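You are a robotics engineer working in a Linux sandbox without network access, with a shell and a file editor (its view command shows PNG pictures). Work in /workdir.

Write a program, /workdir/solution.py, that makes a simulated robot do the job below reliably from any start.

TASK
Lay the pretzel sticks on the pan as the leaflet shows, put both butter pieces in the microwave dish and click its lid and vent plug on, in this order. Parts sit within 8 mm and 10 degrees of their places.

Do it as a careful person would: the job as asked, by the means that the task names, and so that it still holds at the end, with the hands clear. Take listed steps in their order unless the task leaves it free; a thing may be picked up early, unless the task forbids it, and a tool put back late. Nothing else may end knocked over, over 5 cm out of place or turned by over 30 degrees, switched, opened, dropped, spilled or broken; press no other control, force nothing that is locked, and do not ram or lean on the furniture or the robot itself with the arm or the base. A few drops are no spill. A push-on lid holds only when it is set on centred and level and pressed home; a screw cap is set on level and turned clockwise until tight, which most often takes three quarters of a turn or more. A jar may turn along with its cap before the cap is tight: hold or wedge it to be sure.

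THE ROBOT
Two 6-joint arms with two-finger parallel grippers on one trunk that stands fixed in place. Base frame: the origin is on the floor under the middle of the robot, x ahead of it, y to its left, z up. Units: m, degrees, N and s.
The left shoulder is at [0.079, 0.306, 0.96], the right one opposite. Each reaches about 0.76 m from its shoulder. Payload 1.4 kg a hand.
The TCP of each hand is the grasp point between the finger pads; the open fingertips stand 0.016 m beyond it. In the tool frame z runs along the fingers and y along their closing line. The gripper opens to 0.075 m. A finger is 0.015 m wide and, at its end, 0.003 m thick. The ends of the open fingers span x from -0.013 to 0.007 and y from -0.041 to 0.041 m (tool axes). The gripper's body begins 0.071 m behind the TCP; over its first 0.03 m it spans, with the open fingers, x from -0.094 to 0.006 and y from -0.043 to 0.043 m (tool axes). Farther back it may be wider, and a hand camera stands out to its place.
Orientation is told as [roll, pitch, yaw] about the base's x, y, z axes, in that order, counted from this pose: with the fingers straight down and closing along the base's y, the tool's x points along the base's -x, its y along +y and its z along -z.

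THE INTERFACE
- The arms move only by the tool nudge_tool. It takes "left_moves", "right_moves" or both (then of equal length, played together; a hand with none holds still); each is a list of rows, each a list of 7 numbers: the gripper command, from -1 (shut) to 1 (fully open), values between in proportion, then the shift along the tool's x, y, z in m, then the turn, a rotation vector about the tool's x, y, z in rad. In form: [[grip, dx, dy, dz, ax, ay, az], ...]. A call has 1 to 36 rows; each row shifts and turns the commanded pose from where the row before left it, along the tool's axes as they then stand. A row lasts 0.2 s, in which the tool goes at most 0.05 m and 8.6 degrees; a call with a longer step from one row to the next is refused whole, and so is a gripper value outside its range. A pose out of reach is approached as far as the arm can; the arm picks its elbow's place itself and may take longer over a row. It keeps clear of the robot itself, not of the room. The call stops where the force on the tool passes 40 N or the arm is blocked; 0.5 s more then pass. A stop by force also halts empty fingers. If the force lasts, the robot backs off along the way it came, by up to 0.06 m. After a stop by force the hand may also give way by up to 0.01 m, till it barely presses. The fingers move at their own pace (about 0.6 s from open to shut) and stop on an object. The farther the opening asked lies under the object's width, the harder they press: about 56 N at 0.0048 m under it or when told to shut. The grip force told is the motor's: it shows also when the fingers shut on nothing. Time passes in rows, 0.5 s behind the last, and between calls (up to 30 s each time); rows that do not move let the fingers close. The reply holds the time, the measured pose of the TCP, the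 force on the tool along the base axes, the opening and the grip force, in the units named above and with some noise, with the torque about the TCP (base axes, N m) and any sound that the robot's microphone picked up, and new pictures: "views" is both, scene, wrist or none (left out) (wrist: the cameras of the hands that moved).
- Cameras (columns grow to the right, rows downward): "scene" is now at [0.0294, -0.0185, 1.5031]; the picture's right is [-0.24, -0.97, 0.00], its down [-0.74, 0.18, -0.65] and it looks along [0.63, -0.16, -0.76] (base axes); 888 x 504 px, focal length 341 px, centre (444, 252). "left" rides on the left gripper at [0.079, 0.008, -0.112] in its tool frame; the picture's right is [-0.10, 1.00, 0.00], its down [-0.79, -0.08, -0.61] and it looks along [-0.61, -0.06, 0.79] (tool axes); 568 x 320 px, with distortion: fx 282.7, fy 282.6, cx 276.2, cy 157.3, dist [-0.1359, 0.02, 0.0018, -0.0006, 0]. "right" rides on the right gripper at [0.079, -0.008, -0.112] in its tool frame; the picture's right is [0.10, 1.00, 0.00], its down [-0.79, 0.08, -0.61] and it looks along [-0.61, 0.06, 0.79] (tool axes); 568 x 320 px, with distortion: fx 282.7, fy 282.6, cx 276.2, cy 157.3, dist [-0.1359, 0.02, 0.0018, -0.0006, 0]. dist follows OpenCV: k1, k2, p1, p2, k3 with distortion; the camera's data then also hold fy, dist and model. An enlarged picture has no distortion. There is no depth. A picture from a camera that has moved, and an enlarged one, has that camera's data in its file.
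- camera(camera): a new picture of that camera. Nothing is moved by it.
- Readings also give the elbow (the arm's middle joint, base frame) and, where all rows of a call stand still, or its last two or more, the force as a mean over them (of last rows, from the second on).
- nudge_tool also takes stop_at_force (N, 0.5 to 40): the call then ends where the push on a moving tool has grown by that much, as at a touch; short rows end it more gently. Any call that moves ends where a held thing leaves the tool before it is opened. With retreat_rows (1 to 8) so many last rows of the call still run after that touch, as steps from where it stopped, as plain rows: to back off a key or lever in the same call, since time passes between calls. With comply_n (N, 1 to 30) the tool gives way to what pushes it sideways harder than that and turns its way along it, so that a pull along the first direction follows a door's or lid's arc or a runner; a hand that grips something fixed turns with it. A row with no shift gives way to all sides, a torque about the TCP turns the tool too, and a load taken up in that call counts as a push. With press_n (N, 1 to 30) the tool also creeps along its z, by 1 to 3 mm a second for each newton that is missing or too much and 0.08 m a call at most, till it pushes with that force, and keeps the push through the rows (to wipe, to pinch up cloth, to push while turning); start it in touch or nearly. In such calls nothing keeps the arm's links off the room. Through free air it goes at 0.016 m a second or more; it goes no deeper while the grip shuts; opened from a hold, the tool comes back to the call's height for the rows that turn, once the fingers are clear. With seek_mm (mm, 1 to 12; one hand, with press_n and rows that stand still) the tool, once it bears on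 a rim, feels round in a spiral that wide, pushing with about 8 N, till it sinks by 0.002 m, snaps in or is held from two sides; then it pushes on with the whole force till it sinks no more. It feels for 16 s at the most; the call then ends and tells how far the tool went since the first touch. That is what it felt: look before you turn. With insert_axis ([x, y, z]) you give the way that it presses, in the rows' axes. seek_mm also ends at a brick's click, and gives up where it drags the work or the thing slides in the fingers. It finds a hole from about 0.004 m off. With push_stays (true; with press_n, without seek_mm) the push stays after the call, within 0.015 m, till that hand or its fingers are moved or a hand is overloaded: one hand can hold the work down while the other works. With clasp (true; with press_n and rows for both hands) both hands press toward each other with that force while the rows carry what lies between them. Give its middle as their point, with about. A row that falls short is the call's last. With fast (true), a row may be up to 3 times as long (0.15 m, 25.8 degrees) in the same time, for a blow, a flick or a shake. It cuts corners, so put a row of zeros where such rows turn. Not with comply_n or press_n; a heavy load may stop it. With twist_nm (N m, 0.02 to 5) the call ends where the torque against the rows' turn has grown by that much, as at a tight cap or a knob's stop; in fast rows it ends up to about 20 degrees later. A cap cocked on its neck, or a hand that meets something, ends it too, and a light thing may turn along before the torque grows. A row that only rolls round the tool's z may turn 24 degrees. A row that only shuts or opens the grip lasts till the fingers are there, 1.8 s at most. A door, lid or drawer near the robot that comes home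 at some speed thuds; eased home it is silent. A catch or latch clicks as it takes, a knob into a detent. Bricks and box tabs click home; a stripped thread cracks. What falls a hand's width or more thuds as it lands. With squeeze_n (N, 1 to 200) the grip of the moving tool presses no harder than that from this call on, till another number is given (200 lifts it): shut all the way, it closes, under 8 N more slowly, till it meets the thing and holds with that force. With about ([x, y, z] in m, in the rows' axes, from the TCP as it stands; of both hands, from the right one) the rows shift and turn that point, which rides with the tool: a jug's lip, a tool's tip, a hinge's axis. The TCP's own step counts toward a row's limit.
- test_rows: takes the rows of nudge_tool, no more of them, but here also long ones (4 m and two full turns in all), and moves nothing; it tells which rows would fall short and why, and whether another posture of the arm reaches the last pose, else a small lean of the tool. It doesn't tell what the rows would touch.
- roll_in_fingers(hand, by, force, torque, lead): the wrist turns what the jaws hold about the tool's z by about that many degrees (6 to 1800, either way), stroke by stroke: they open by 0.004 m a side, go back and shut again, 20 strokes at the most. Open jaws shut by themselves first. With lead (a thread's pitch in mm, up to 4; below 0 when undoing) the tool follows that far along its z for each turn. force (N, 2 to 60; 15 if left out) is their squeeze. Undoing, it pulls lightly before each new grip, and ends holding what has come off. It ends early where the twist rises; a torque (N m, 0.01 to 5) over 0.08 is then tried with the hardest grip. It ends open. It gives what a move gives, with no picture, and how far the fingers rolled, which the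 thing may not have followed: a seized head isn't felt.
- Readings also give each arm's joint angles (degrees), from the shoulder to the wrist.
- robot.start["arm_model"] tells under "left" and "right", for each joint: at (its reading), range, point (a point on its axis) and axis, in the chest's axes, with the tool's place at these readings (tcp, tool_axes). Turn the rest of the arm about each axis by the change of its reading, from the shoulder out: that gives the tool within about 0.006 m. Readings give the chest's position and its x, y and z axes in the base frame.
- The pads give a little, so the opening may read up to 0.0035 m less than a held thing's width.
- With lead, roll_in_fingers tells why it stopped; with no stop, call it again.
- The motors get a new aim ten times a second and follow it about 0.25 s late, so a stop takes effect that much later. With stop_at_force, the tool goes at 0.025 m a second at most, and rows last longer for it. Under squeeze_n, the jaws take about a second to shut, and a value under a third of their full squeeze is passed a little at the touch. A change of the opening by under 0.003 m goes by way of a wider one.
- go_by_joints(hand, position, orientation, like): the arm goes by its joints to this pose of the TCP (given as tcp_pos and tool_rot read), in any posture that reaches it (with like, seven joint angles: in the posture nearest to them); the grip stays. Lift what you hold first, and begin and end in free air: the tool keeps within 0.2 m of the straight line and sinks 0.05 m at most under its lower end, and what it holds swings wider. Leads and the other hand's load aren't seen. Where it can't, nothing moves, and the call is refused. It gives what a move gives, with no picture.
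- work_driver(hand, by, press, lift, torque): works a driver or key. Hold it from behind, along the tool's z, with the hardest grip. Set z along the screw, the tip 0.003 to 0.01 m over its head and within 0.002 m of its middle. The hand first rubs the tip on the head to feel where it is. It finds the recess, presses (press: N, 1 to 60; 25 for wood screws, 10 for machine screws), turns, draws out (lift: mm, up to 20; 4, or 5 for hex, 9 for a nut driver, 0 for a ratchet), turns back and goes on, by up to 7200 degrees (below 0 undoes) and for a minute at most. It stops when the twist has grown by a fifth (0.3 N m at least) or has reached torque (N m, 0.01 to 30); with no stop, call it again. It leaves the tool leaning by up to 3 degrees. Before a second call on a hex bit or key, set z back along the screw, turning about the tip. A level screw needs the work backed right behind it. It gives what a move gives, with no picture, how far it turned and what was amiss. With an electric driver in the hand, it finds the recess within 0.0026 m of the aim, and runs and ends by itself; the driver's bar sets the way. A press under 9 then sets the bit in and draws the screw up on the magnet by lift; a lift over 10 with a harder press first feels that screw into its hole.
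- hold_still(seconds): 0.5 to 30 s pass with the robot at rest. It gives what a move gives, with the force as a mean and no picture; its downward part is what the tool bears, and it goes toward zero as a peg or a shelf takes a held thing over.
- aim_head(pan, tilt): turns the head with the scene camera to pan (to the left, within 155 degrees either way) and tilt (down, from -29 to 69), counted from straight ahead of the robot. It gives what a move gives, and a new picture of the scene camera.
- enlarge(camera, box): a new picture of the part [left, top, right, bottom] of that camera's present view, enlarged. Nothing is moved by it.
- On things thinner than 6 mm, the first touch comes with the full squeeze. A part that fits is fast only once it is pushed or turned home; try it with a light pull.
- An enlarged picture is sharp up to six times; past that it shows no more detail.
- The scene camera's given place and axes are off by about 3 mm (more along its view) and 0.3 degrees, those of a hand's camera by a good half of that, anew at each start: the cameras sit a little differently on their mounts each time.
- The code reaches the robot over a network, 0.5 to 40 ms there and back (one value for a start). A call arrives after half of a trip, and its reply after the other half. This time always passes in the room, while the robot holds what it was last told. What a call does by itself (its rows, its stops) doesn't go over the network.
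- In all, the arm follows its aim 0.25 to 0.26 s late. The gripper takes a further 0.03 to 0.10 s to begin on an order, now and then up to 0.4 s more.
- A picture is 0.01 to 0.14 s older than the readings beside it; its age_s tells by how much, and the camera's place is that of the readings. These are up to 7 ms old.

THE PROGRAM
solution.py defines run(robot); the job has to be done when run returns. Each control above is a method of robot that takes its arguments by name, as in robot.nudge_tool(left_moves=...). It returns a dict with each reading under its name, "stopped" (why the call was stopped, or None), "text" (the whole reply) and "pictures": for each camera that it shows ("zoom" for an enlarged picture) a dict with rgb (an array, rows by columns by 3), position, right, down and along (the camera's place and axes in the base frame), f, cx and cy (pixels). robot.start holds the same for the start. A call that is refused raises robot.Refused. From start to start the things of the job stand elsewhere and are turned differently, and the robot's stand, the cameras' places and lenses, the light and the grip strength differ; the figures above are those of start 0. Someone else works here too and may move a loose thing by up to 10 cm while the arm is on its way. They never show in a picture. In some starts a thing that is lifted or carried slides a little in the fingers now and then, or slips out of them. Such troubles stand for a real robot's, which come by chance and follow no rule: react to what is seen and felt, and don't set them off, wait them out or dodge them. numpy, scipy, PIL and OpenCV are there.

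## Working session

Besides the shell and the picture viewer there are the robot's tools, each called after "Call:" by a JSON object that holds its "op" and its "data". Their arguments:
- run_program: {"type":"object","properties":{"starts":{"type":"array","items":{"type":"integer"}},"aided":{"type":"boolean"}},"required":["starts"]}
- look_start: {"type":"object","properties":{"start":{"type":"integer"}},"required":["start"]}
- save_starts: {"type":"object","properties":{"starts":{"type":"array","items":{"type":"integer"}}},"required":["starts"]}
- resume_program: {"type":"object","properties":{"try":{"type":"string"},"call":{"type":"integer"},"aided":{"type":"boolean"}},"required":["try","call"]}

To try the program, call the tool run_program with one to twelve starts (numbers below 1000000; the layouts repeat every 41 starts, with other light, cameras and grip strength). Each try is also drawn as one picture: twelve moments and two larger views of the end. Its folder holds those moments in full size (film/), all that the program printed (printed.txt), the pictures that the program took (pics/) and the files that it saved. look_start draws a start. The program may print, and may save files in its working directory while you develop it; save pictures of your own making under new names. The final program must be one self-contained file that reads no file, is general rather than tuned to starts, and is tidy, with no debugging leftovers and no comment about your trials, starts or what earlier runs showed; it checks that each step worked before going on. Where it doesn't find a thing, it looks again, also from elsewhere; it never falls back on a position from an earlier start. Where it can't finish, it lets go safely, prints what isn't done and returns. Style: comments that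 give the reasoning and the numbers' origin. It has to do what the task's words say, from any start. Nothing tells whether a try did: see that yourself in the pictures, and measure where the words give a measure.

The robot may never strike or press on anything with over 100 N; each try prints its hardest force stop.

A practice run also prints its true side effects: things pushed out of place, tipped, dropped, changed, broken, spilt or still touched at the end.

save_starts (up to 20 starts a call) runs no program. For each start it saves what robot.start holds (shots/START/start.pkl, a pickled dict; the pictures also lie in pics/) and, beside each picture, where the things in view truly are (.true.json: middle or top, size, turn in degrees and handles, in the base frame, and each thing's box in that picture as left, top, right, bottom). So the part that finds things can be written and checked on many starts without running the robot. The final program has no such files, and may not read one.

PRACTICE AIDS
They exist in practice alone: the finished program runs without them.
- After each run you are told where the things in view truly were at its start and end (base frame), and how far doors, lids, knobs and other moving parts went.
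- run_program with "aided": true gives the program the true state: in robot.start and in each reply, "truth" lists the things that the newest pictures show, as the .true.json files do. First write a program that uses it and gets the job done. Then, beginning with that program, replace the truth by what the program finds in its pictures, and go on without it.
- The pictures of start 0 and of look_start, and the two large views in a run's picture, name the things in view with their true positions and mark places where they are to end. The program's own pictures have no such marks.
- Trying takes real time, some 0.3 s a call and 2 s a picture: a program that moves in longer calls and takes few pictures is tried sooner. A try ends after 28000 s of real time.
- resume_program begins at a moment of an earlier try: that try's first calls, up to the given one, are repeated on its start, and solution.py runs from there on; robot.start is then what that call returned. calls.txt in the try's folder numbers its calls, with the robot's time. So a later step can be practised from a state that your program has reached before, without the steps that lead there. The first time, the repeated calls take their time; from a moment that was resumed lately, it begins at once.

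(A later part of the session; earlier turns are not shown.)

Call:
{"op": "run_program", "data": {"starts": [0,9,10,11,13,16,18,19,2,8,20,21], "aided": true}}

```text
start 0: the program ran to its end; ended at 756 s after 356 calls; force stops 0; side effects: salted stick broken; rye stick broken; rye stick broken; salted stick broken; picture: runs/030_start0/film.png
truly, at the start (base frame, m): fluted pan middle [0.531, -0.096, 0.734], turned -91.0 degrees; salted pretzel stick middle [0.465, 0.412, 0.751], turned 12.0 degrees; rye pretzel stick middle [0.533, 0.212, 0.751], turned -1.0 degrees; salted pretzel stick middle [0.535, 0.353, 0.751], turned -1.0 degrees; rye pretzel stick middle [0.415, 0.302, 0.746], turned -1.0 degrees; salted pretzel stick middle [0.381, -0.075, 0.737], turned 97.0 degrees; rye pretzel stick middle [0.525, 0.156, 0.751], turned 172.0 degrees; salted pretzel stick middle [0.534, 0.259, 0.751], turned 0.0 degrees; microwave dish middle [0.496, -0.404, 0.748], turned -92.0 degrees; whole butter stick middle [0.396, -0.437, 0.747], turned -95.0 degrees; half butter stick middle [0.391, -0.332, 0.747], turned 82.0 degrees; microwave dish lid middle [0.595, -0.405, 0.737], turned -90.0 degrees; vent plug middle [0.33, -0.319, 0.736], turned 46.0 degrees; plug rest middle [0.377, -0.21, 0.731], turned -90.0 degrees; dough board middle [0.532, 0.259, 0.732], turned -90.0 degrees; butter board middle [0.399, -0.392, 0.728], turned -95.0 degrees
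truly, at the end (base frame, m): fluted pan middle [0.531, -0.096, 0.734], turned -91.0 degrees; salted pretzel stick middle [0.468, 0.411, 0.751], turned 13.0 degrees; rye pretzel stick middle [0.526, 0.212, 0.751], turned -1.0 degrees; salted pretzel stick middle [0.528, 0.353, 0.751], turned -1.0 degrees; rye pretzel stick middle [0.406, 0.302, 0.746], turned 0.0 degrees; salted pretzel stick middle [0.379, -0.061, 0.737], turned 97.0 degrees; rye pretzel stick middle [0.521, 0.155, 0.751], turned 172.0 degrees; salted pretzel stick middle [0.534, 0.259, 0.751], turned 0.0 degrees; microwave dish middle [0.496, -0.404, 0.748], turned -92.0 degrees; whole butter stick middle [0.396, -0.437, 0.747], turned -95.0 degrees; half butter stick middle [0.391, -0.332, 0.747], turned 82.0 degrees; microwave dish lid middle [0.595, -0.405, 0.737], turned -90.0 degrees; vent plug middle [0.33, -0.319, 0.736], turned 46.0 degrees; dough board middle [0.532, 0.259, 0.732], turned -90.0 degrees; caddy handle middle [0.392, -0.655, 0.751], turned 0.0 degrees; butter board middle [0.399, -0.392, 0.728], turned -95.0 degrees

start 9: the program ran to its end; ended at 648 s after 305 calls; force stops 0; side effects: rye stick broken; salted stick broken; rye stick broken; salted stick broken; picture: runs/030_start9/film.png
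truly, at the start (base frame, m): fluted pan middle [0.464, -0.067, 0.734], turned 90.0 degrees; salted pretzel stick middle [0.471, 0.412, 0.751], turned 0.0 degrees; rye pretzel stick middle [0.33, 0.288, 0.737], turned 88.0 degrees; salted pretzel stick middle [0.475, 0.365, 0.751], turned -1.0 degrees; rye pretzel stick middle [0.466, 0.318, 0.751], turned 1.0 degrees; salted pretzel stick middle [0.468, 0.2, 0.751], turned -13.0 degrees; rye pretzel stick middle [0.366, 0.133, 0.748], turned -2.0 degrees; salted pretzel stick middle [0.474, 0.271, 0.751], turned -1.0 degrees; microwave dish middle [0.444, -0.344, 0.748], turned -93.0 degrees; whole butter stick middle [0.324, -0.401, 0.747], turned -99.0 degrees; half butter stick middle [0.32, -0.073, 0.741], turned 87.0 degrees; microwave dish lid middle [0.545, -0.355, 0.737], turned -90.0 degrees; vent plug middle [0.322, 0.011, 0.736], turned -27.0 degrees; plug rest middle [0.327, -0.16, 0.731], turned -90.0 degrees; dough board middle [0.471, 0.271, 0.732], turned -90.0 degrees; butter board middle [0.332, -0.356, 0.728], turned -99.0 degrees
truly, at the end (base frame, m): fluted pan middle [0.464, -0.067, 0.734], turned 90.0 degrees; salted pretzel stick middle [0.458, 0.413, 0.751], turned 0.0 degrees; rye pretzel stick middle [0.332, 0.29, 0.737], turned 88.0 degrees; salted pretzel stick middle [0.478, 0.365, 0.751], turned -1.0 degrees; rye pretzel stick middle [0.493, 0.303, 0.751], turned 1.0 degrees; salted pretzel stick middle [0.469, 0.199, 0.751], turned -13.0 degrees; rye pretzel stick middle [0.354, 0.134, 0.746], turned -1.0 degrees; salted pretzel stick middle [0.478, 0.27, 0.751], turned 0.0 degrees; microwave dish middle [0.444, -0.344, 0.748], turned -93.0 degrees; whole butter stick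 middle [0.324, -0.401, 0.747], turned -99.0 degrees; half butter stick middle [0.32, -0.073, 0.741], turned 87.0 degrees; microwave dish lid middle [0.545, -0.355, 0.737], turned -90.0 degrees; vent plug middle [0.322, 0.011, 0.736], turned -27.0 degrees; dough board middle [0.471, 0.271, 0.732], turned -90.0 degrees; caddy handle middle [0.342, -0.605, 0.751], turned 0.0 degrees; leaflet middle [0.697, 0.201, 0.83], turned -84.0 degrees

start 10: the program ran to its end; ended at 802 s after 379 calls; force stops 0; side effects: salted stick broken; rye stick broken; rye stick broken; salted stick broken; picture: runs/030_start10/film.png
truly, at the start (base frame, m): fluted pan middle [0.47, -0.105, 0.734], turned -90.0 degrees; salted pretzel stick middle [0.403, 0.373, 0.751], turned 3.0 degrees; rye pretzel stick middle [0.412, 0.185, 0.751], turned 2.0 degrees; salted pretzel stick middle [0.409, 0.326, 0.751], turned 2.0 degrees; rye pretzel stick middle [0.402, 0.279, 0.751], turned 4.0 degrees; salted pretzel stick middle [0.297, 0.042, 0.737], turned -101.0 degrees; rye pretzel stick middle [0.42, 0.092, 0.751], turned 2.0 degrees; salted pretzel stick middle [0.284, 0.245, 0.737], turned -72.0 degrees; microwave dish middle [0.439, -0.431, 0.748], turned -90.0 degrees; whole butter stick middle [0.341, -0.448, 0.747], turned -87.0 degrees; half butter stick middle [0.305, -0.346, 0.747], turned 29.0 degrees; microwave dish lid middle [0.562, -0.425, 0.737], turned -91.0 degrees; vent plug middle [0.313, -0.103, 0.736], turned 25.0 degrees; butter board middle [0.339, -0.403, 0.728], turned -87.0 degrees; plug rest middle [0.327, -0.21, 0.731], turned -90.0 degrees; dough board middle [0.409, 0.232, 0.732], turned -87.0 degrees
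truly, at the end (base frame, m): fluted pan middle [0.47, -0.105, 0.734], turned -90.0 degrees; salted pretzel stick middle [0.405, 0.374, 0.751], turned 1.0 degrees; rye pretzel stick middle [0.412, 0.184, 0.751], turned 2.0 degrees; salted pretzel stick middle [0.412, 0.327, 0.751], turned 2.0 degrees; rye pretzel stick middle [0.402, 0.279, 0.751], turned 4.0 degrees; salted pretzel stick middle [0.297, 0.038, 0.737], turned -101.0 degrees; rye pretzel stick middle [0.423, 0.092, 0.751], turned 1.0 degrees; salted pretzel stick middle [0.284, 0.246, 0.737], turned -72.0 degrees; microwave dish middle [0.439, -0.431, 0.748], turned -90.0 degrees; whole butter stick middle [0.341, -0.448, 0.747], turned -87.0 degrees; half butter stick middle [0.305, -0.346, 0.747], turned 29.0 degrees; microwave dish lid middle [0.562, -0.425, 0.737], turned -91.0 degrees; vent plug middle [0.313, -0.103, 0.736], turned 25.0 degrees; dough board middle [0.409, 0.232, 0.732], turned -87.0 degrees; caddy handle middle [0.342, -0.655, 0.751], turned 0.0 degrees; butter board middle [0.339, -0.403, 0.728], turned -87.0 degrees

start 11: the program ran to its end; ended at 728 s after 348 calls; force stops 0; side effects: salted stick broken; rye stick broken; rye stick broken; rye stick broken; salted stick broken; picture: runs/030_start11/film.png
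truly, at the start (base frame, m): fluted pan middle [0.42, -0.063, 0.734], turned -92.0 degrees; salted pretzel stick middle [0.41, 0.439, 0.751], turned 0.0 degrees; rye pretzel stick middle [0.291, 0.255, 0.737], turned 98.0 degrees; salted pretzel stick middle [0.414, 0.392, 0.751], turned -1.0 degrees; rye pretzel stick middle [0.405, 0.345, 0.751], turned 1.0 degrees; salted pretzel stick middle [0.401, 0.246, 0.751], turned -173.0 degrees; rye pretzel stick middle [0.302, 0.136, 0.748], turned -10.0 degrees; salted pretzel stick middle [0.413, 0.298, 0.751], turned 0.0 degrees; microwave dish middle [0.396, -0.352, 0.748], turned -88.0 degrees; whole butter stick middle [0.292, -0.397, 0.747], turned -95.0 degrees; half butter stick middle [0.303, -0.276, 0.747], turned -95.0 degrees; microwave dish lid middle [0.495, -0.355, 0.737], turned -90.0 degrees; vent plug middle [0.299, -0.017, 0.736], turned 75.0 degrees; plug rest middle [0.277, -0.16, 0.731], turned -90.0 degrees; butter board middle [0.296, -0.352, 0.728], turned -95.0 degrees; dough board middle [0.41, 0.298, 0.732], turned -90.0 degrees
truly, at the end (base frame, m): fluted pan middle [0.42, -0.063, 0.734], turned -92.0 degrees; salted pretzel stick middle [0.405, 0.438, 0.751], turned 0.0 degrees; rye pretzel stick middle [0.291, 0.257, 0.737], turned 98.0 degrees; salted pretzel stick middle [0.418, 0.392, 0.751], turned -1.0 degrees; rye pretzel stick middle [0.408, 0.345, 0.751], turned 1.0 degrees; salted pretzel stick middle [0.431, 0.178, 0.751], turned -175.0 degrees; rye pretzel stick middle [0.299, 0.136, 0.747], turned -10.0 degrees; salted pretzel stick middle [0.414, 0.297, 0.751], turned 0.0 degrees; microwave dish middle [0.396, -0.352, 0.748], turned -88.0 degrees; whole butter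 stick middle [0.292, -0.397, 0.747], turned -95.0 degrees; half butter stick middle [0.303, -0.276, 0.747], turned -95.0 degrees; microwave dish lid middle [0.495, -0.355, 0.737], turned -90.0 degrees; vent plug middle [0.299, -0.017, 0.736], turned 75.0 degrees; dough board middle [0.41, 0.298, 0.732], turned -90.0 degrees; caddy handle middle [0.292, -0.605, 0.751], turned 0.0 degrees; caddy slat middle [0.347, -0.6, 0.753], turned -90.0 degrees

start 13: the program ran to its end; ended at 724 s after 339 calls; force stops 0; side effects: salted stick broken; rye stick broken; salted stick broken; rye stick broken; rye stick broken; picture: runs/030_start13/film.png
truly, at the start (base frame, m): fluted pan middle [0.469, 0.004, 0.734], turned -87.0 degrees; salted pretzel stick middle [0.469, 0.494, 0.751], turned 3.0 degrees; rye pretzel stick middle [0.48, 0.306, 0.751], turned 2.0 degrees; salted pretzel stick middle [0.476, 0.447, 0.751], turned 2.0 degrees; rye pretzel stick middle [0.469, 0.4, 0.751], turned 4.0 degrees; salted pretzel stick middle [0.316, 0.246, 0.737], turned 104.0 degrees; rye pretzel stick middle [0.488, 0.212, 0.751], turned 2.0 degrees; salted pretzel stick middle [0.479, 0.353, 0.751], turned 3.0 degrees; microwave dish middle [0.447, -0.288, 0.748], turned -95.0 degrees; whole butter stick middle [0.34, -0.272, 0.747], turned 108.0 degrees; half butter stick middle [0.298, 0.087, 0.741], turned 131.0 degrees; microwave dish lid middle [0.553, -0.292, 0.737], turned -87.0 degrees; vent plug middle [0.327, -0.026, 0.736], turned -44.0 degrees; plug rest middle [0.327, -0.11, 0.731], turned -90.0 degrees; butter board middle [0.333, -0.291, 0.728], turned -83.0 degrees; dough board middle [0.477, 0.353, 0.732], turned -87.0 degrees
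truly, at the end (base frame, m): fluted pan middle [0.469, 0.004, 0.734], turned -87.0 degrees; salted pretzel stick middle [0.471, 0.494, 0.751], turned 3.0 degrees; rye pretzel stick middle [0.48, 0.305, 0.751], turned 2.0 degrees; salted pretzel stick middle [0.48, 0.446, 0.751], turned 2.0 degrees; rye pretzel stick middle [0.469, 0.4, 0.751], turned 5.0 degrees; salted pretzel stick middle [0.318, 0.244, 0.737], turned 104.0 degrees; rye pretzel stick middle [0.487, 0.213, 0.751], turned 2.0 degrees; salted pretzel stick middle [0.475, 0.353, 0.751], turned 3.0 degrees; microwave dish middle [0.447, -0.288, 0.748], turned -95.0 degrees; whole butter stick middle [0.34, -0.272, 0.747], turned 108.0 degrees; half butter stick middle [0.298, 0.087, 0.741], turned 131.0 degrees; microwave dish lid middle [0.553, -0.292, 0.737], turned -87.0 degrees; vent plug middle [0.327, -0.026, 0.736], turned -44.0 degrees; dough board middle [0.477, 0.353, 0.732], turned -87.0 degrees; caddy handle middle [0.342, -0.555, 0.751], turned 0.0 degrees; leaflet middle [0.703, 0.242, 0.83], turned -87.0 degrees

start 16: the program ran to its end; ended at 864 s after 406 calls; force stops 0; side effects: rye stick broken; salted stick broken; salted stick broken; picture: runs/030_start16/film.png
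truly, at the start (base frame, m): fluted pan middle [0.47, -0.147, 0.734], turned -86.0 degrees; salted pretzel stick middle [0.462, 0.346, 0.751], turned 1.0 degrees; rye pretzel stick middle [0.332, 0.221, 0.737], turned 80.0 degrees; salted pretzel stick middle [0.467, 0.299, 0.751], turned 0.0 degrees; rye pretzel stick middle [0.458, 0.252, 0.751], turned 2.0 degrees; salted pretzel stick middle [0.452, 0.102, 0.751], turned 59.0 degrees; rye pretzel stick middle [0.318, -0.09, 0.737], turned 111.0 degrees; salted pretzel stick middle [0.467, 0.205, 0.751], turned 0.0 degrees; microwave dish middle [0.442, -0.471, 0.748], turned -93.0 degrees; whole butter stick middle [0.301, -0.521, 0.746], turned 107.0 degrees; half butter stick middle [0.34, -0.378, 0.747], turned -90.0 degrees; microwave dish lid middle [0.57, -0.437, 0.737], turned -99.0 degrees; vent plug middle [0.327, -0.315, 0.736], turned 101.0 degrees; plug rest middle [0.327, -0.26, 0.731], turned -90.0 degrees; butter board middle [0.34, -0.455, 0.728], turned -90.0 degrees; dough board middle [0.464, 0.205, 0.732], turned -89.0 degrees
truly, at the end (base frame, m): fluted pan middle [0.47, -0.147, 0.734], turned -86.0 degrees; salted pretzel stick middle [0.46, 0.344, 0.751], turned 1.0 degrees; salted pretzel stick middle [0.46, 0.298, 0.751], turned 0.0 degrees; salted pretzel stick middle [0.458, 0.107, 0.751], turned 59.0 degrees; rye pretzel stick middle [0.32, -0.092, 0.737], turned 112.0 degrees; salted pretzel stick middle [0.462, 0.205, 0.751], turned 0.0 degrees; microwave dish middle [0.442, -0.471, 0.748], turned -93.0 degrees; whole butter stick middle [0.301, -0.521, 0.746], turned 107.0 degrees; half butter stick middle [0.34, -0.378, 0.747], turned -90.0 degrees; microwave dish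 lid middle [0.57, -0.437, 0.737], turned -99.0 degrees; vent plug middle [0.327, -0.315, 0.736], turned 101.0 degrees; plug rest middle [0.327, -0.26, 0.731], turned -90.0 degrees; butter board middle [0.34, -0.455, 0.728], turned -90.0 degrees; caddy handle middle [0.342, -0.705, 0.751], turned 0.0 degrees; dough board middle [0.464, 0.205, 0.732], turned -89.0 degrees; caddy slat middle [0.397, -0.7, 0.753], turned -90.0 degrees

start 18: the program ran to its end; ended at 838 s after 366 calls; force stops 0; side effects: salted stick broken; rye stick broken; salted stick broken; picture: runs/030_start18/film.png
truly, at the start (base frame, m): fluted pan middle [0.526, -0.171, 0.734], turned -90.0 degrees; salted pretzel stick middle [0.51, 0.339, 0.751], turned 0.0 degrees; rye pretzel stick middle [0.511, 0.151, 0.751], turned -1.0 degrees; salted pretzel stick middle [0.514, 0.292, 0.751], turned -1.0 degrees; rye pretzel stick middle [0.505, 0.245, 0.751], turned 1.0 degrees; salted pretzel stick middle [0.506, 0.104, 0.751], turned 1.0 degrees; rye pretzel stick middle [0.376, 0.091, 0.737], turned 92.0 degrees; salted pretzel stick middle [0.513, 0.198, 0.751], turned 0.0 degrees; microwave dish middle [0.493, -0.463, 0.748], turned -89.0 degrees; whole butter stick middle [0.392, -0.528, 0.747], turned -126.0 degrees; half butter stick middle [0.395, -0.394, 0.747], turned 31.0 degrees; microwave dish lid middle [0.595, -0.455, 0.737], turned -90.0 degrees; vent plug middle [0.367, -0.085, 0.736], turned 144.0 degrees; plug rest middle [0.377, -0.26, 0.731], turned -90.0 degrees; butter board middle [0.39, -0.455, 0.728], turned -90.0 degrees; dough board middle [0.51, 0.198, 0.732], turned -90.0 degrees
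truly, at the end (base frame, m): fluted pan middle [0.526, -0.171, 0.734], turned -90.0 degrees; salted pretzel stick middle [0.51, 0.337, 0.751], turned 0.0 degrees; rye pretzel stick middle [0.51, 0.15, 0.751], turned -1.0 degrees; salted pretzel stick middle [0.51, 0.291, 0.751], turned -1.0 degrees; rye pretzel stick middle [0.494, 0.244, 0.751], turned 2.0 degrees; salted pretzel stick middle [0.507, 0.103, 0.751], turned 1.0 degrees; rye pretzel stick middle [0.376, 0.098, 0.737], turned 92.0 degrees; salted pretzel stick middle [0.507, 0.198, 0.751], turned 0.0 degrees; microwave dish middle [0.493, -0.463, 0.748], turned -89.0 degrees; whole butter stick middle [0.392, -0.528, 0.747], turned -126.0 degrees; half butter stick middle [0.395, -0.394, 0.747], turned 31.0 degrees; microwave dish lid middle [0.595, -0.455, 0.737], turned -90.0 degrees; vent plug middle [0.367, -0.085, 0.736], turned 144.0 degrees; dough board middle [0.51, 0.198, 0.732], turned -90.0 degrees; leaflet middle [0.716, 0.023, 0.83], turned -90.0 degrees; butter board middle [0.39, -0.455, 0.728], turned -90.0 degrees

start 19: the program ran to its end; ended at 653 s after 290 calls; force stops 0; side effects: salted stick broken; salted stick broken; rye stick broken; rye stick broken; salted stick broken; picture: runs/030_start19/film.png
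truly, at the start (base frame, m): fluted pan middle [0.525, -0.079, 0.734], turned -90.0 degrees; salted pretzel stick middle [0.377, 0.233, 0.737], turned -75.0 degrees; rye pretzel stick middle [0.532, 0.246, 0.751], turned 3.0 degrees; salted pretzel stick middle [0.461, 0.444, 0.751], turned -165.0 degrees; rye pretzel stick middle [0.519, 0.34, 0.751], turned 5.0 degrees; salted pretzel stick middle [0.529, 0.199, 0.751], turned 5.0 degrees; rye pretzel stick middle [0.542, 0.153, 0.751], turned 3.0 degrees; salted pretzel stick middle [0.53, 0.293, 0.751], turned 4.0 degrees; microwave dish middle [0.498, -0.36, 0.748], turned -88.0 degrees; whole butter stick middle [0.377, -0.382, 0.747], turned 26.0 degrees; half butter stick middle [0.385, -0.034, 0.741], turned -159.0 degrees; microwave dish lid middle [0.595, -0.355, 0.737], turned -90.0 degrees; vent plug middle [0.337, -0.222, 0.736], turned -172.0 degrees; plug rest middle [0.377, -0.16, 0.731], turned -90.0 degrees; butter board middle [0.39, -0.355, 0.728], turned -90.0 degrees; dough board middle [0.527, 0.293, 0.732], turned -86.0 degrees
truly, at the end (base frame, m): fluted pan middle [0.525, -0.079, 0.734], turned -90.0 degrees; salted pretzel stick middle [0.375, 0.236, 0.737], turned -75.0 degrees; rye pretzel stick middle [0.53, 0.245, 0.751], turned 3.0 degrees; salted pretzel stick middle [0.46, 0.444, 0.751], turned -164.0 degrees; rye pretzel stick middle [0.519, 0.34, 0.751], turned 5.0 degrees; salted pretzel stick middle [0.523, 0.196, 0.751], turned 5.0 degrees; rye pretzel stick middle [0.542, 0.152, 0.751], turned 2.0 degrees; salted pretzel stick middle [0.526, 0.293, 0.751], turned 4.0 degrees; microwave dish middle [0.498, -0.36, 0.748], turned -88.0 degrees; whole butter stick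 middle [0.377, -0.382, 0.747], turned 26.0 degrees; half butter stick middle [0.385, -0.034, 0.741], turned -159.0 degrees; microwave dish lid middle [0.595, -0.355, 0.737], turned -90.0 degrees; vent plug middle [0.337, -0.222, 0.736], turned -172.0 degrees; dough board middle [0.527, 0.293, 0.732], turned -86.0 degrees; leaflet middle [0.759, 0.196, 0.83], turned -82.0 degrees; caddy handle middle [0.392, -0.605, 0.751], turned 0.0 degrees

start 2: the program ran to its end; ended at 653 s after 302 calls; force stops 0; side effects: salted stick broken; rye stick broken; salted stick broken; rye stick broken; salted stick broken; picture: runs/030_start2/film.png
truly, at the start (base frame, m): fluted pan middle [0.57, 0.045, 0.734], turned -90.0 degrees; salted pretzel stick middle [0.563, 0.535, 0.751], turned 2.0 degrees; rye pretzel stick middle [0.57, 0.347, 0.751], turned 1.0 degrees; salted pretzel stick middle [0.568, 0.488, 0.751], turned 1.0 degrees; rye pretzel stick middle [0.561, 0.441, 0.751], turned 3.0 degrees; salted pretzel stick middle [0.525, 0.269, 0.751], turned -26.0 degrees; rye pretzel stick middle [0.41, 0.314, 0.737], turned -87.0 degrees; salted pretzel stick middle [0.57, 0.394, 0.751], turned 1.0 degrees; microwave dish middle [0.545, -0.226, 0.748], turned -92.0 degrees; whole butter stick middle [0.428, -0.285, 0.747], turned 147.0 degrees; half butter stick middle [0.456, -0.156, 0.747], turned -139.0 degrees; microwave dish lid middle [0.642, -0.259, 0.737], turned -91.0 degrees; vent plug middle [0.432, 0.056, 0.736], turned 152.0 degrees; plug rest middle [0.427, -0.06, 0.731], turned -90.0 degrees; butter board middle [0.44, -0.255, 0.728], turned -90.0 degrees; dough board middle [0.567, 0.394, 0.732], turned -88.0 degrees
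truly, at the end (base frame, m): fluted pan middle [0.57, 0.045, 0.734], turned -90.0 degrees; salted pretzel stick middle [0.564, 0.534, 0.751], turned 1.0 degrees; rye pretzel stick middle [0.571, 0.345, 0.751], turned 0.0 degrees; salted pretzel stick middle [0.568, 0.487, 0.751], turned 1.0 degrees; rye pretzel stick middle [0.561, 0.441, 0.751], turned 3.0 degrees; salted pretzel stick middle [0.523, 0.271, 0.751], turned -25.0 degrees; rye pretzel stick middle [0.412, 0.315, 0.737], turned -88.0 degrees; salted pretzel stick middle [0.57, 0.395, 0.751], turned 1.0 degrees; microwave dish middle [0.545, -0.226, 0.748], turned -92.0 degrees; whole butter stick middle [0.428, -0.285, 0.747], turned 147.0 degrees; half butter stick middle [0.456, -0.156, 0.747], turned -139.0 degrees; microwave dish lid middle [0.642, -0.259, 0.737], turned -91.0 degrees; vent plug middle [0.432, 0.056, 0.736], turned 152.0 degrees; dough board middle [0.567, 0.394, 0.732], turned -88.0 degrees; leaflet middle [0.777, 0.332, 0.83], turned -92.0 degrees; caddy handle middle [0.442, -0.505, 0.751], turned 0.0 degrees

start 8: the program ran to its end; ended at 779 s after 364 calls; force stops 0; side effects: salted stick broken; salted stick broken; salted stick broken; picture: runs/030_start8/film.png
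truly, at the start (base frame, m): fluted pan middle [0.418, -0.157, 0.734], turned -86.0 degrees; salted pretzel stick middle [0.43, 0.337, 0.751], turned -8.0 degrees; rye pretzel stick middle [0.404, 0.151, 0.751], turned -9.0 degrees; salted pretzel stick middle [0.427, 0.29, 0.751], turned -9.0 degrees; rye pretzel stick middle [0.411, 0.245, 0.751], turned -7.0 degrees; salted pretzel stick middle [0.392, 0.105, 0.751], turned -7.0 degrees; rye pretzel stick middle [0.253, 0.034, 0.737], turned 98.0 degrees; salted pretzel stick middle [0.412, 0.197, 0.751], turned -9.0 degrees; microwave dish middle [0.39, -0.46, 0.748], turned -87.0 degrees; whole butter stick middle [0.25, -0.523, 0.746], turned 69.0 degrees; half butter stick middle [0.29, -0.378, 0.747], turned -90.0 degrees; microwave dish lid middle [0.495, -0.455, 0.737], turned -90.0 degrees; vent plug middle [0.234, -0.433, 0.736], turned 86.0 degrees; plug rest middle [0.277, -0.26, 0.731], turned -90.0 degrees; butter board middle [0.29, -0.455, 0.728], turned -90.0 degrees; dough board middle [0.409, 0.197, 0.732], turned -98.0 degrees
truly, at the end (base frame, m): fluted pan middle [0.418, -0.157, 0.734], turned -86.0 degrees; salted pretzel stick middle [0.426, 0.338, 0.751], turned -8.0 degrees; rye pretzel stick middle [0.404, 0.151, 0.751], turned -9.0 degrees; salted pretzel stick middle [0.427, 0.289, 0.751], turned -9.0 degrees; rye pretzel stick middle [0.41, 0.244, 0.751], turned -7.0 degrees; salted pretzel stick middle [0.391, 0.105, 0.751], turned -7.0 degrees; rye pretzel stick middle [0.251, 0.041, 0.737], turned 98.0 degrees; salted pretzel stick middle [0.411, 0.196, 0.751], turned -8.0 degrees; microwave dish middle [0.39, -0.46, 0.748], turned -87.0 degrees; whole butter stick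 middle [0.25, -0.523, 0.746], turned 69.0 degrees; half butter stick middle [0.29, -0.378, 0.747], turned -90.0 degrees; microwave dish lid middle [0.495, -0.455, 0.737], turned -90.0 degrees; vent plug middle [0.234, -0.433, 0.736], turned 86.0 degrees; dough board middle [0.41, 0.197, 0.732], turned -98.0 degrees; butter board middle [0.29, -0.455, 0.728], turned -90.0 degrees; leaflet middle [0.655, 0.075, 0.83], turned -82.0 degrees

start 20: the program ran to its end; ended at 791 s after 389 calls; force stops 0; side effects: salted stick broken; rye stick broken; picture: runs/030_start20/film.png
truly, at the start (base frame, m): fluted pan middle [0.421, 0.055, 0.734], turned -91.0 degrees; salted pretzel stick middle [0.422, 0.54, 0.751], turned 2.0 degrees; rye pretzel stick middle [0.431, 0.352, 0.751], turned 2.0 degrees; salted pretzel stick middle [0.427, 0.493, 0.751], turned 1.0 degrees; rye pretzel stick middle [0.421, 0.446, 0.751], turned 4.0 degrees; salted pretzel stick middle [0.283, 0.465, 0.737], turned -78.0 degrees; rye pretzel stick middle [0.378, 0.265, 0.751], turned -26.0 degrees; salted pretzel stick middle [0.43, 0.399, 0.751], turned 2.0 degrees; microwave dish middle [0.38, -0.25, 0.748], turned -92.0 degrees; whole butter stick middle [0.277, -0.297, 0.747], turned -93.0 degrees; half butter stick middle [0.278, -0.123, 0.745], turned -31.0 degrees; microwave dish lid middle [0.489, -0.227, 0.737], turned -89.0 degrees; vent plug middle [0.268, 0.031, 0.736], turned 149.0 degrees; plug rest middle [0.277, -0.06, 0.731], turned -90.0 degrees; dough board middle [0.428, 0.399, 0.732], turned -88.0 degrees; butter board middle [0.279, -0.252, 0.728], turned -93.0 degrees
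truly, at the end (base frame, m): fluted pan middle [0.421, 0.055, 0.734], turned -91.0 degrees; salted pretzel stick middle [0.411, 0.54, 0.751], turned 2.0 degrees; rye pretzel stick middle [0.442, 0.352, 0.751], turned 2.0 degrees; salted pretzel stick middle [0.42, 0.494, 0.751], turned 2.0 degrees; rye pretzel stick middle [0.418, 0.446, 0.751], turned 4.0 degrees; salted pretzel stick middle [0.292, 0.385, 0.737], turned -78.0 degrees; rye pretzel stick middle [0.376, 0.266, 0.751], turned -26.0 degrees; salted pretzel stick middle [0.418, 0.396, 0.751], turned 2.0 degrees; microwave dish middle [0.38, -0.25, 0.748], turned -92.0 degrees; whole butter stick middle [0.277, -0.297, 0.747], turned -93.0 degrees; half butter stick middle [0.278, -0.123, 0.745], turned -31.0 degrees; microwave dish lid middle [0.489, -0.227, 0.737], turned -89.0 degrees; vent plug middle [0.268, 0.031, 0.736], turned 149.0 degrees; dough board middle [0.428, 0.399, 0.732], turned -88.0 degrees; caddy handle middle [0.292, -0.505, 0.751], turned 0.0 degrees; caddy slat middle [0.347, -0.5, 0.753], turned -90.0 degrees

start 21: the program ran to its end; ended at 750 s after 345 calls; force stops 0; side effects: rye stick broken; salted stick broken; rye stick broken; salted stick broken; picture: runs/030_start21/film.png
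truly, at the start (base frame, m): fluted pan middle [0.584, -0.025, 0.734], turned -91.0 degrees; salted pretzel stick middle [0.574, 0.495, 0.751], turned -3.0 degrees; rye pretzel stick middle [0.413, 0.18, 0.737], turned -107.0 degrees; salted pretzel stick middle [0.575, 0.448, 0.751], turned -4.0 degrees; rye pretzel stick middle [0.605, 0.33, 0.751], turned 168.0 degrees; salted pretzel stick middle [0.557, 0.26, 0.751], turned -2.0 degrees; rye pretzel stick middle [0.563, 0.213, 0.751], turned -4.0 degrees; salted pretzel stick middle [0.425, 0.356, 0.737], turned 82.0 degrees; microwave dish middle [0.535, -0.329, 0.748], turned -92.0 degrees; whole butter stick middle [0.44, -0.35, 0.747], turned -90.0 degrees; half butter stick middle [0.389, -0.389, 0.741], turned 86.0 degrees; microwave dish lid middle [0.645, -0.305, 0.737], turned -90.0 degrees; vent plug middle [0.454, -0.047, 0.736], turned -41.0 degrees; plug rest middle [0.427, -0.11, 0.731], turned -90.0 degrees; butter board middle [0.44, -0.305, 0.728], turned -90.0 degrees; dough board middle [0.566, 0.354, 0.732], turned -93.0 degrees
truly, at the end (base frame, m): fluted pan middle [0.584, -0.025, 0.734], turned -91.0 degrees; salted pretzel stick middle [0.574, 0.493, 0.751], turned -3.0 degrees; rye pretzel stick middle [0.414, 0.179, 0.737], turned -106.0 degrees; salted pretzel stick middle [0.575, 0.446, 0.751], turned -4.0 degrees; rye pretzel stick middle [0.606, 0.33, 0.751], turned 169.0 degrees; salted pretzel stick middle [0.559, 0.259, 0.751], turned -1.0 degrees; rye pretzel stick middle [0.565, 0.212, 0.751], turned -4.0 degrees; salted pretzel stick middle [0.425, 0.355, 0.737], turned 82.0 degrees; microwave dish middle [0.535, -0.329, 0.748], turned -92.0 degrees; whole butter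 stick middle [0.44, -0.35, 0.747], turned -90.0 degrees; half butter stick middle [0.389, -0.389, 0.741], turned 86.0 degrees; microwave dish lid middle [0.645, -0.305, 0.737], turned -90.0 degrees; vent plug middle [0.454, -0.047, 0.736], turned -41.0 degrees; dough board middle [0.566, 0.354, 0.732], turned -93.0 degrees; leaflet middle [0.821, 0.215, 0.83], turned -92.0 degrees; caddy handle middle [0.442, -0.555, 0.751], turned 0.0 degrees
```

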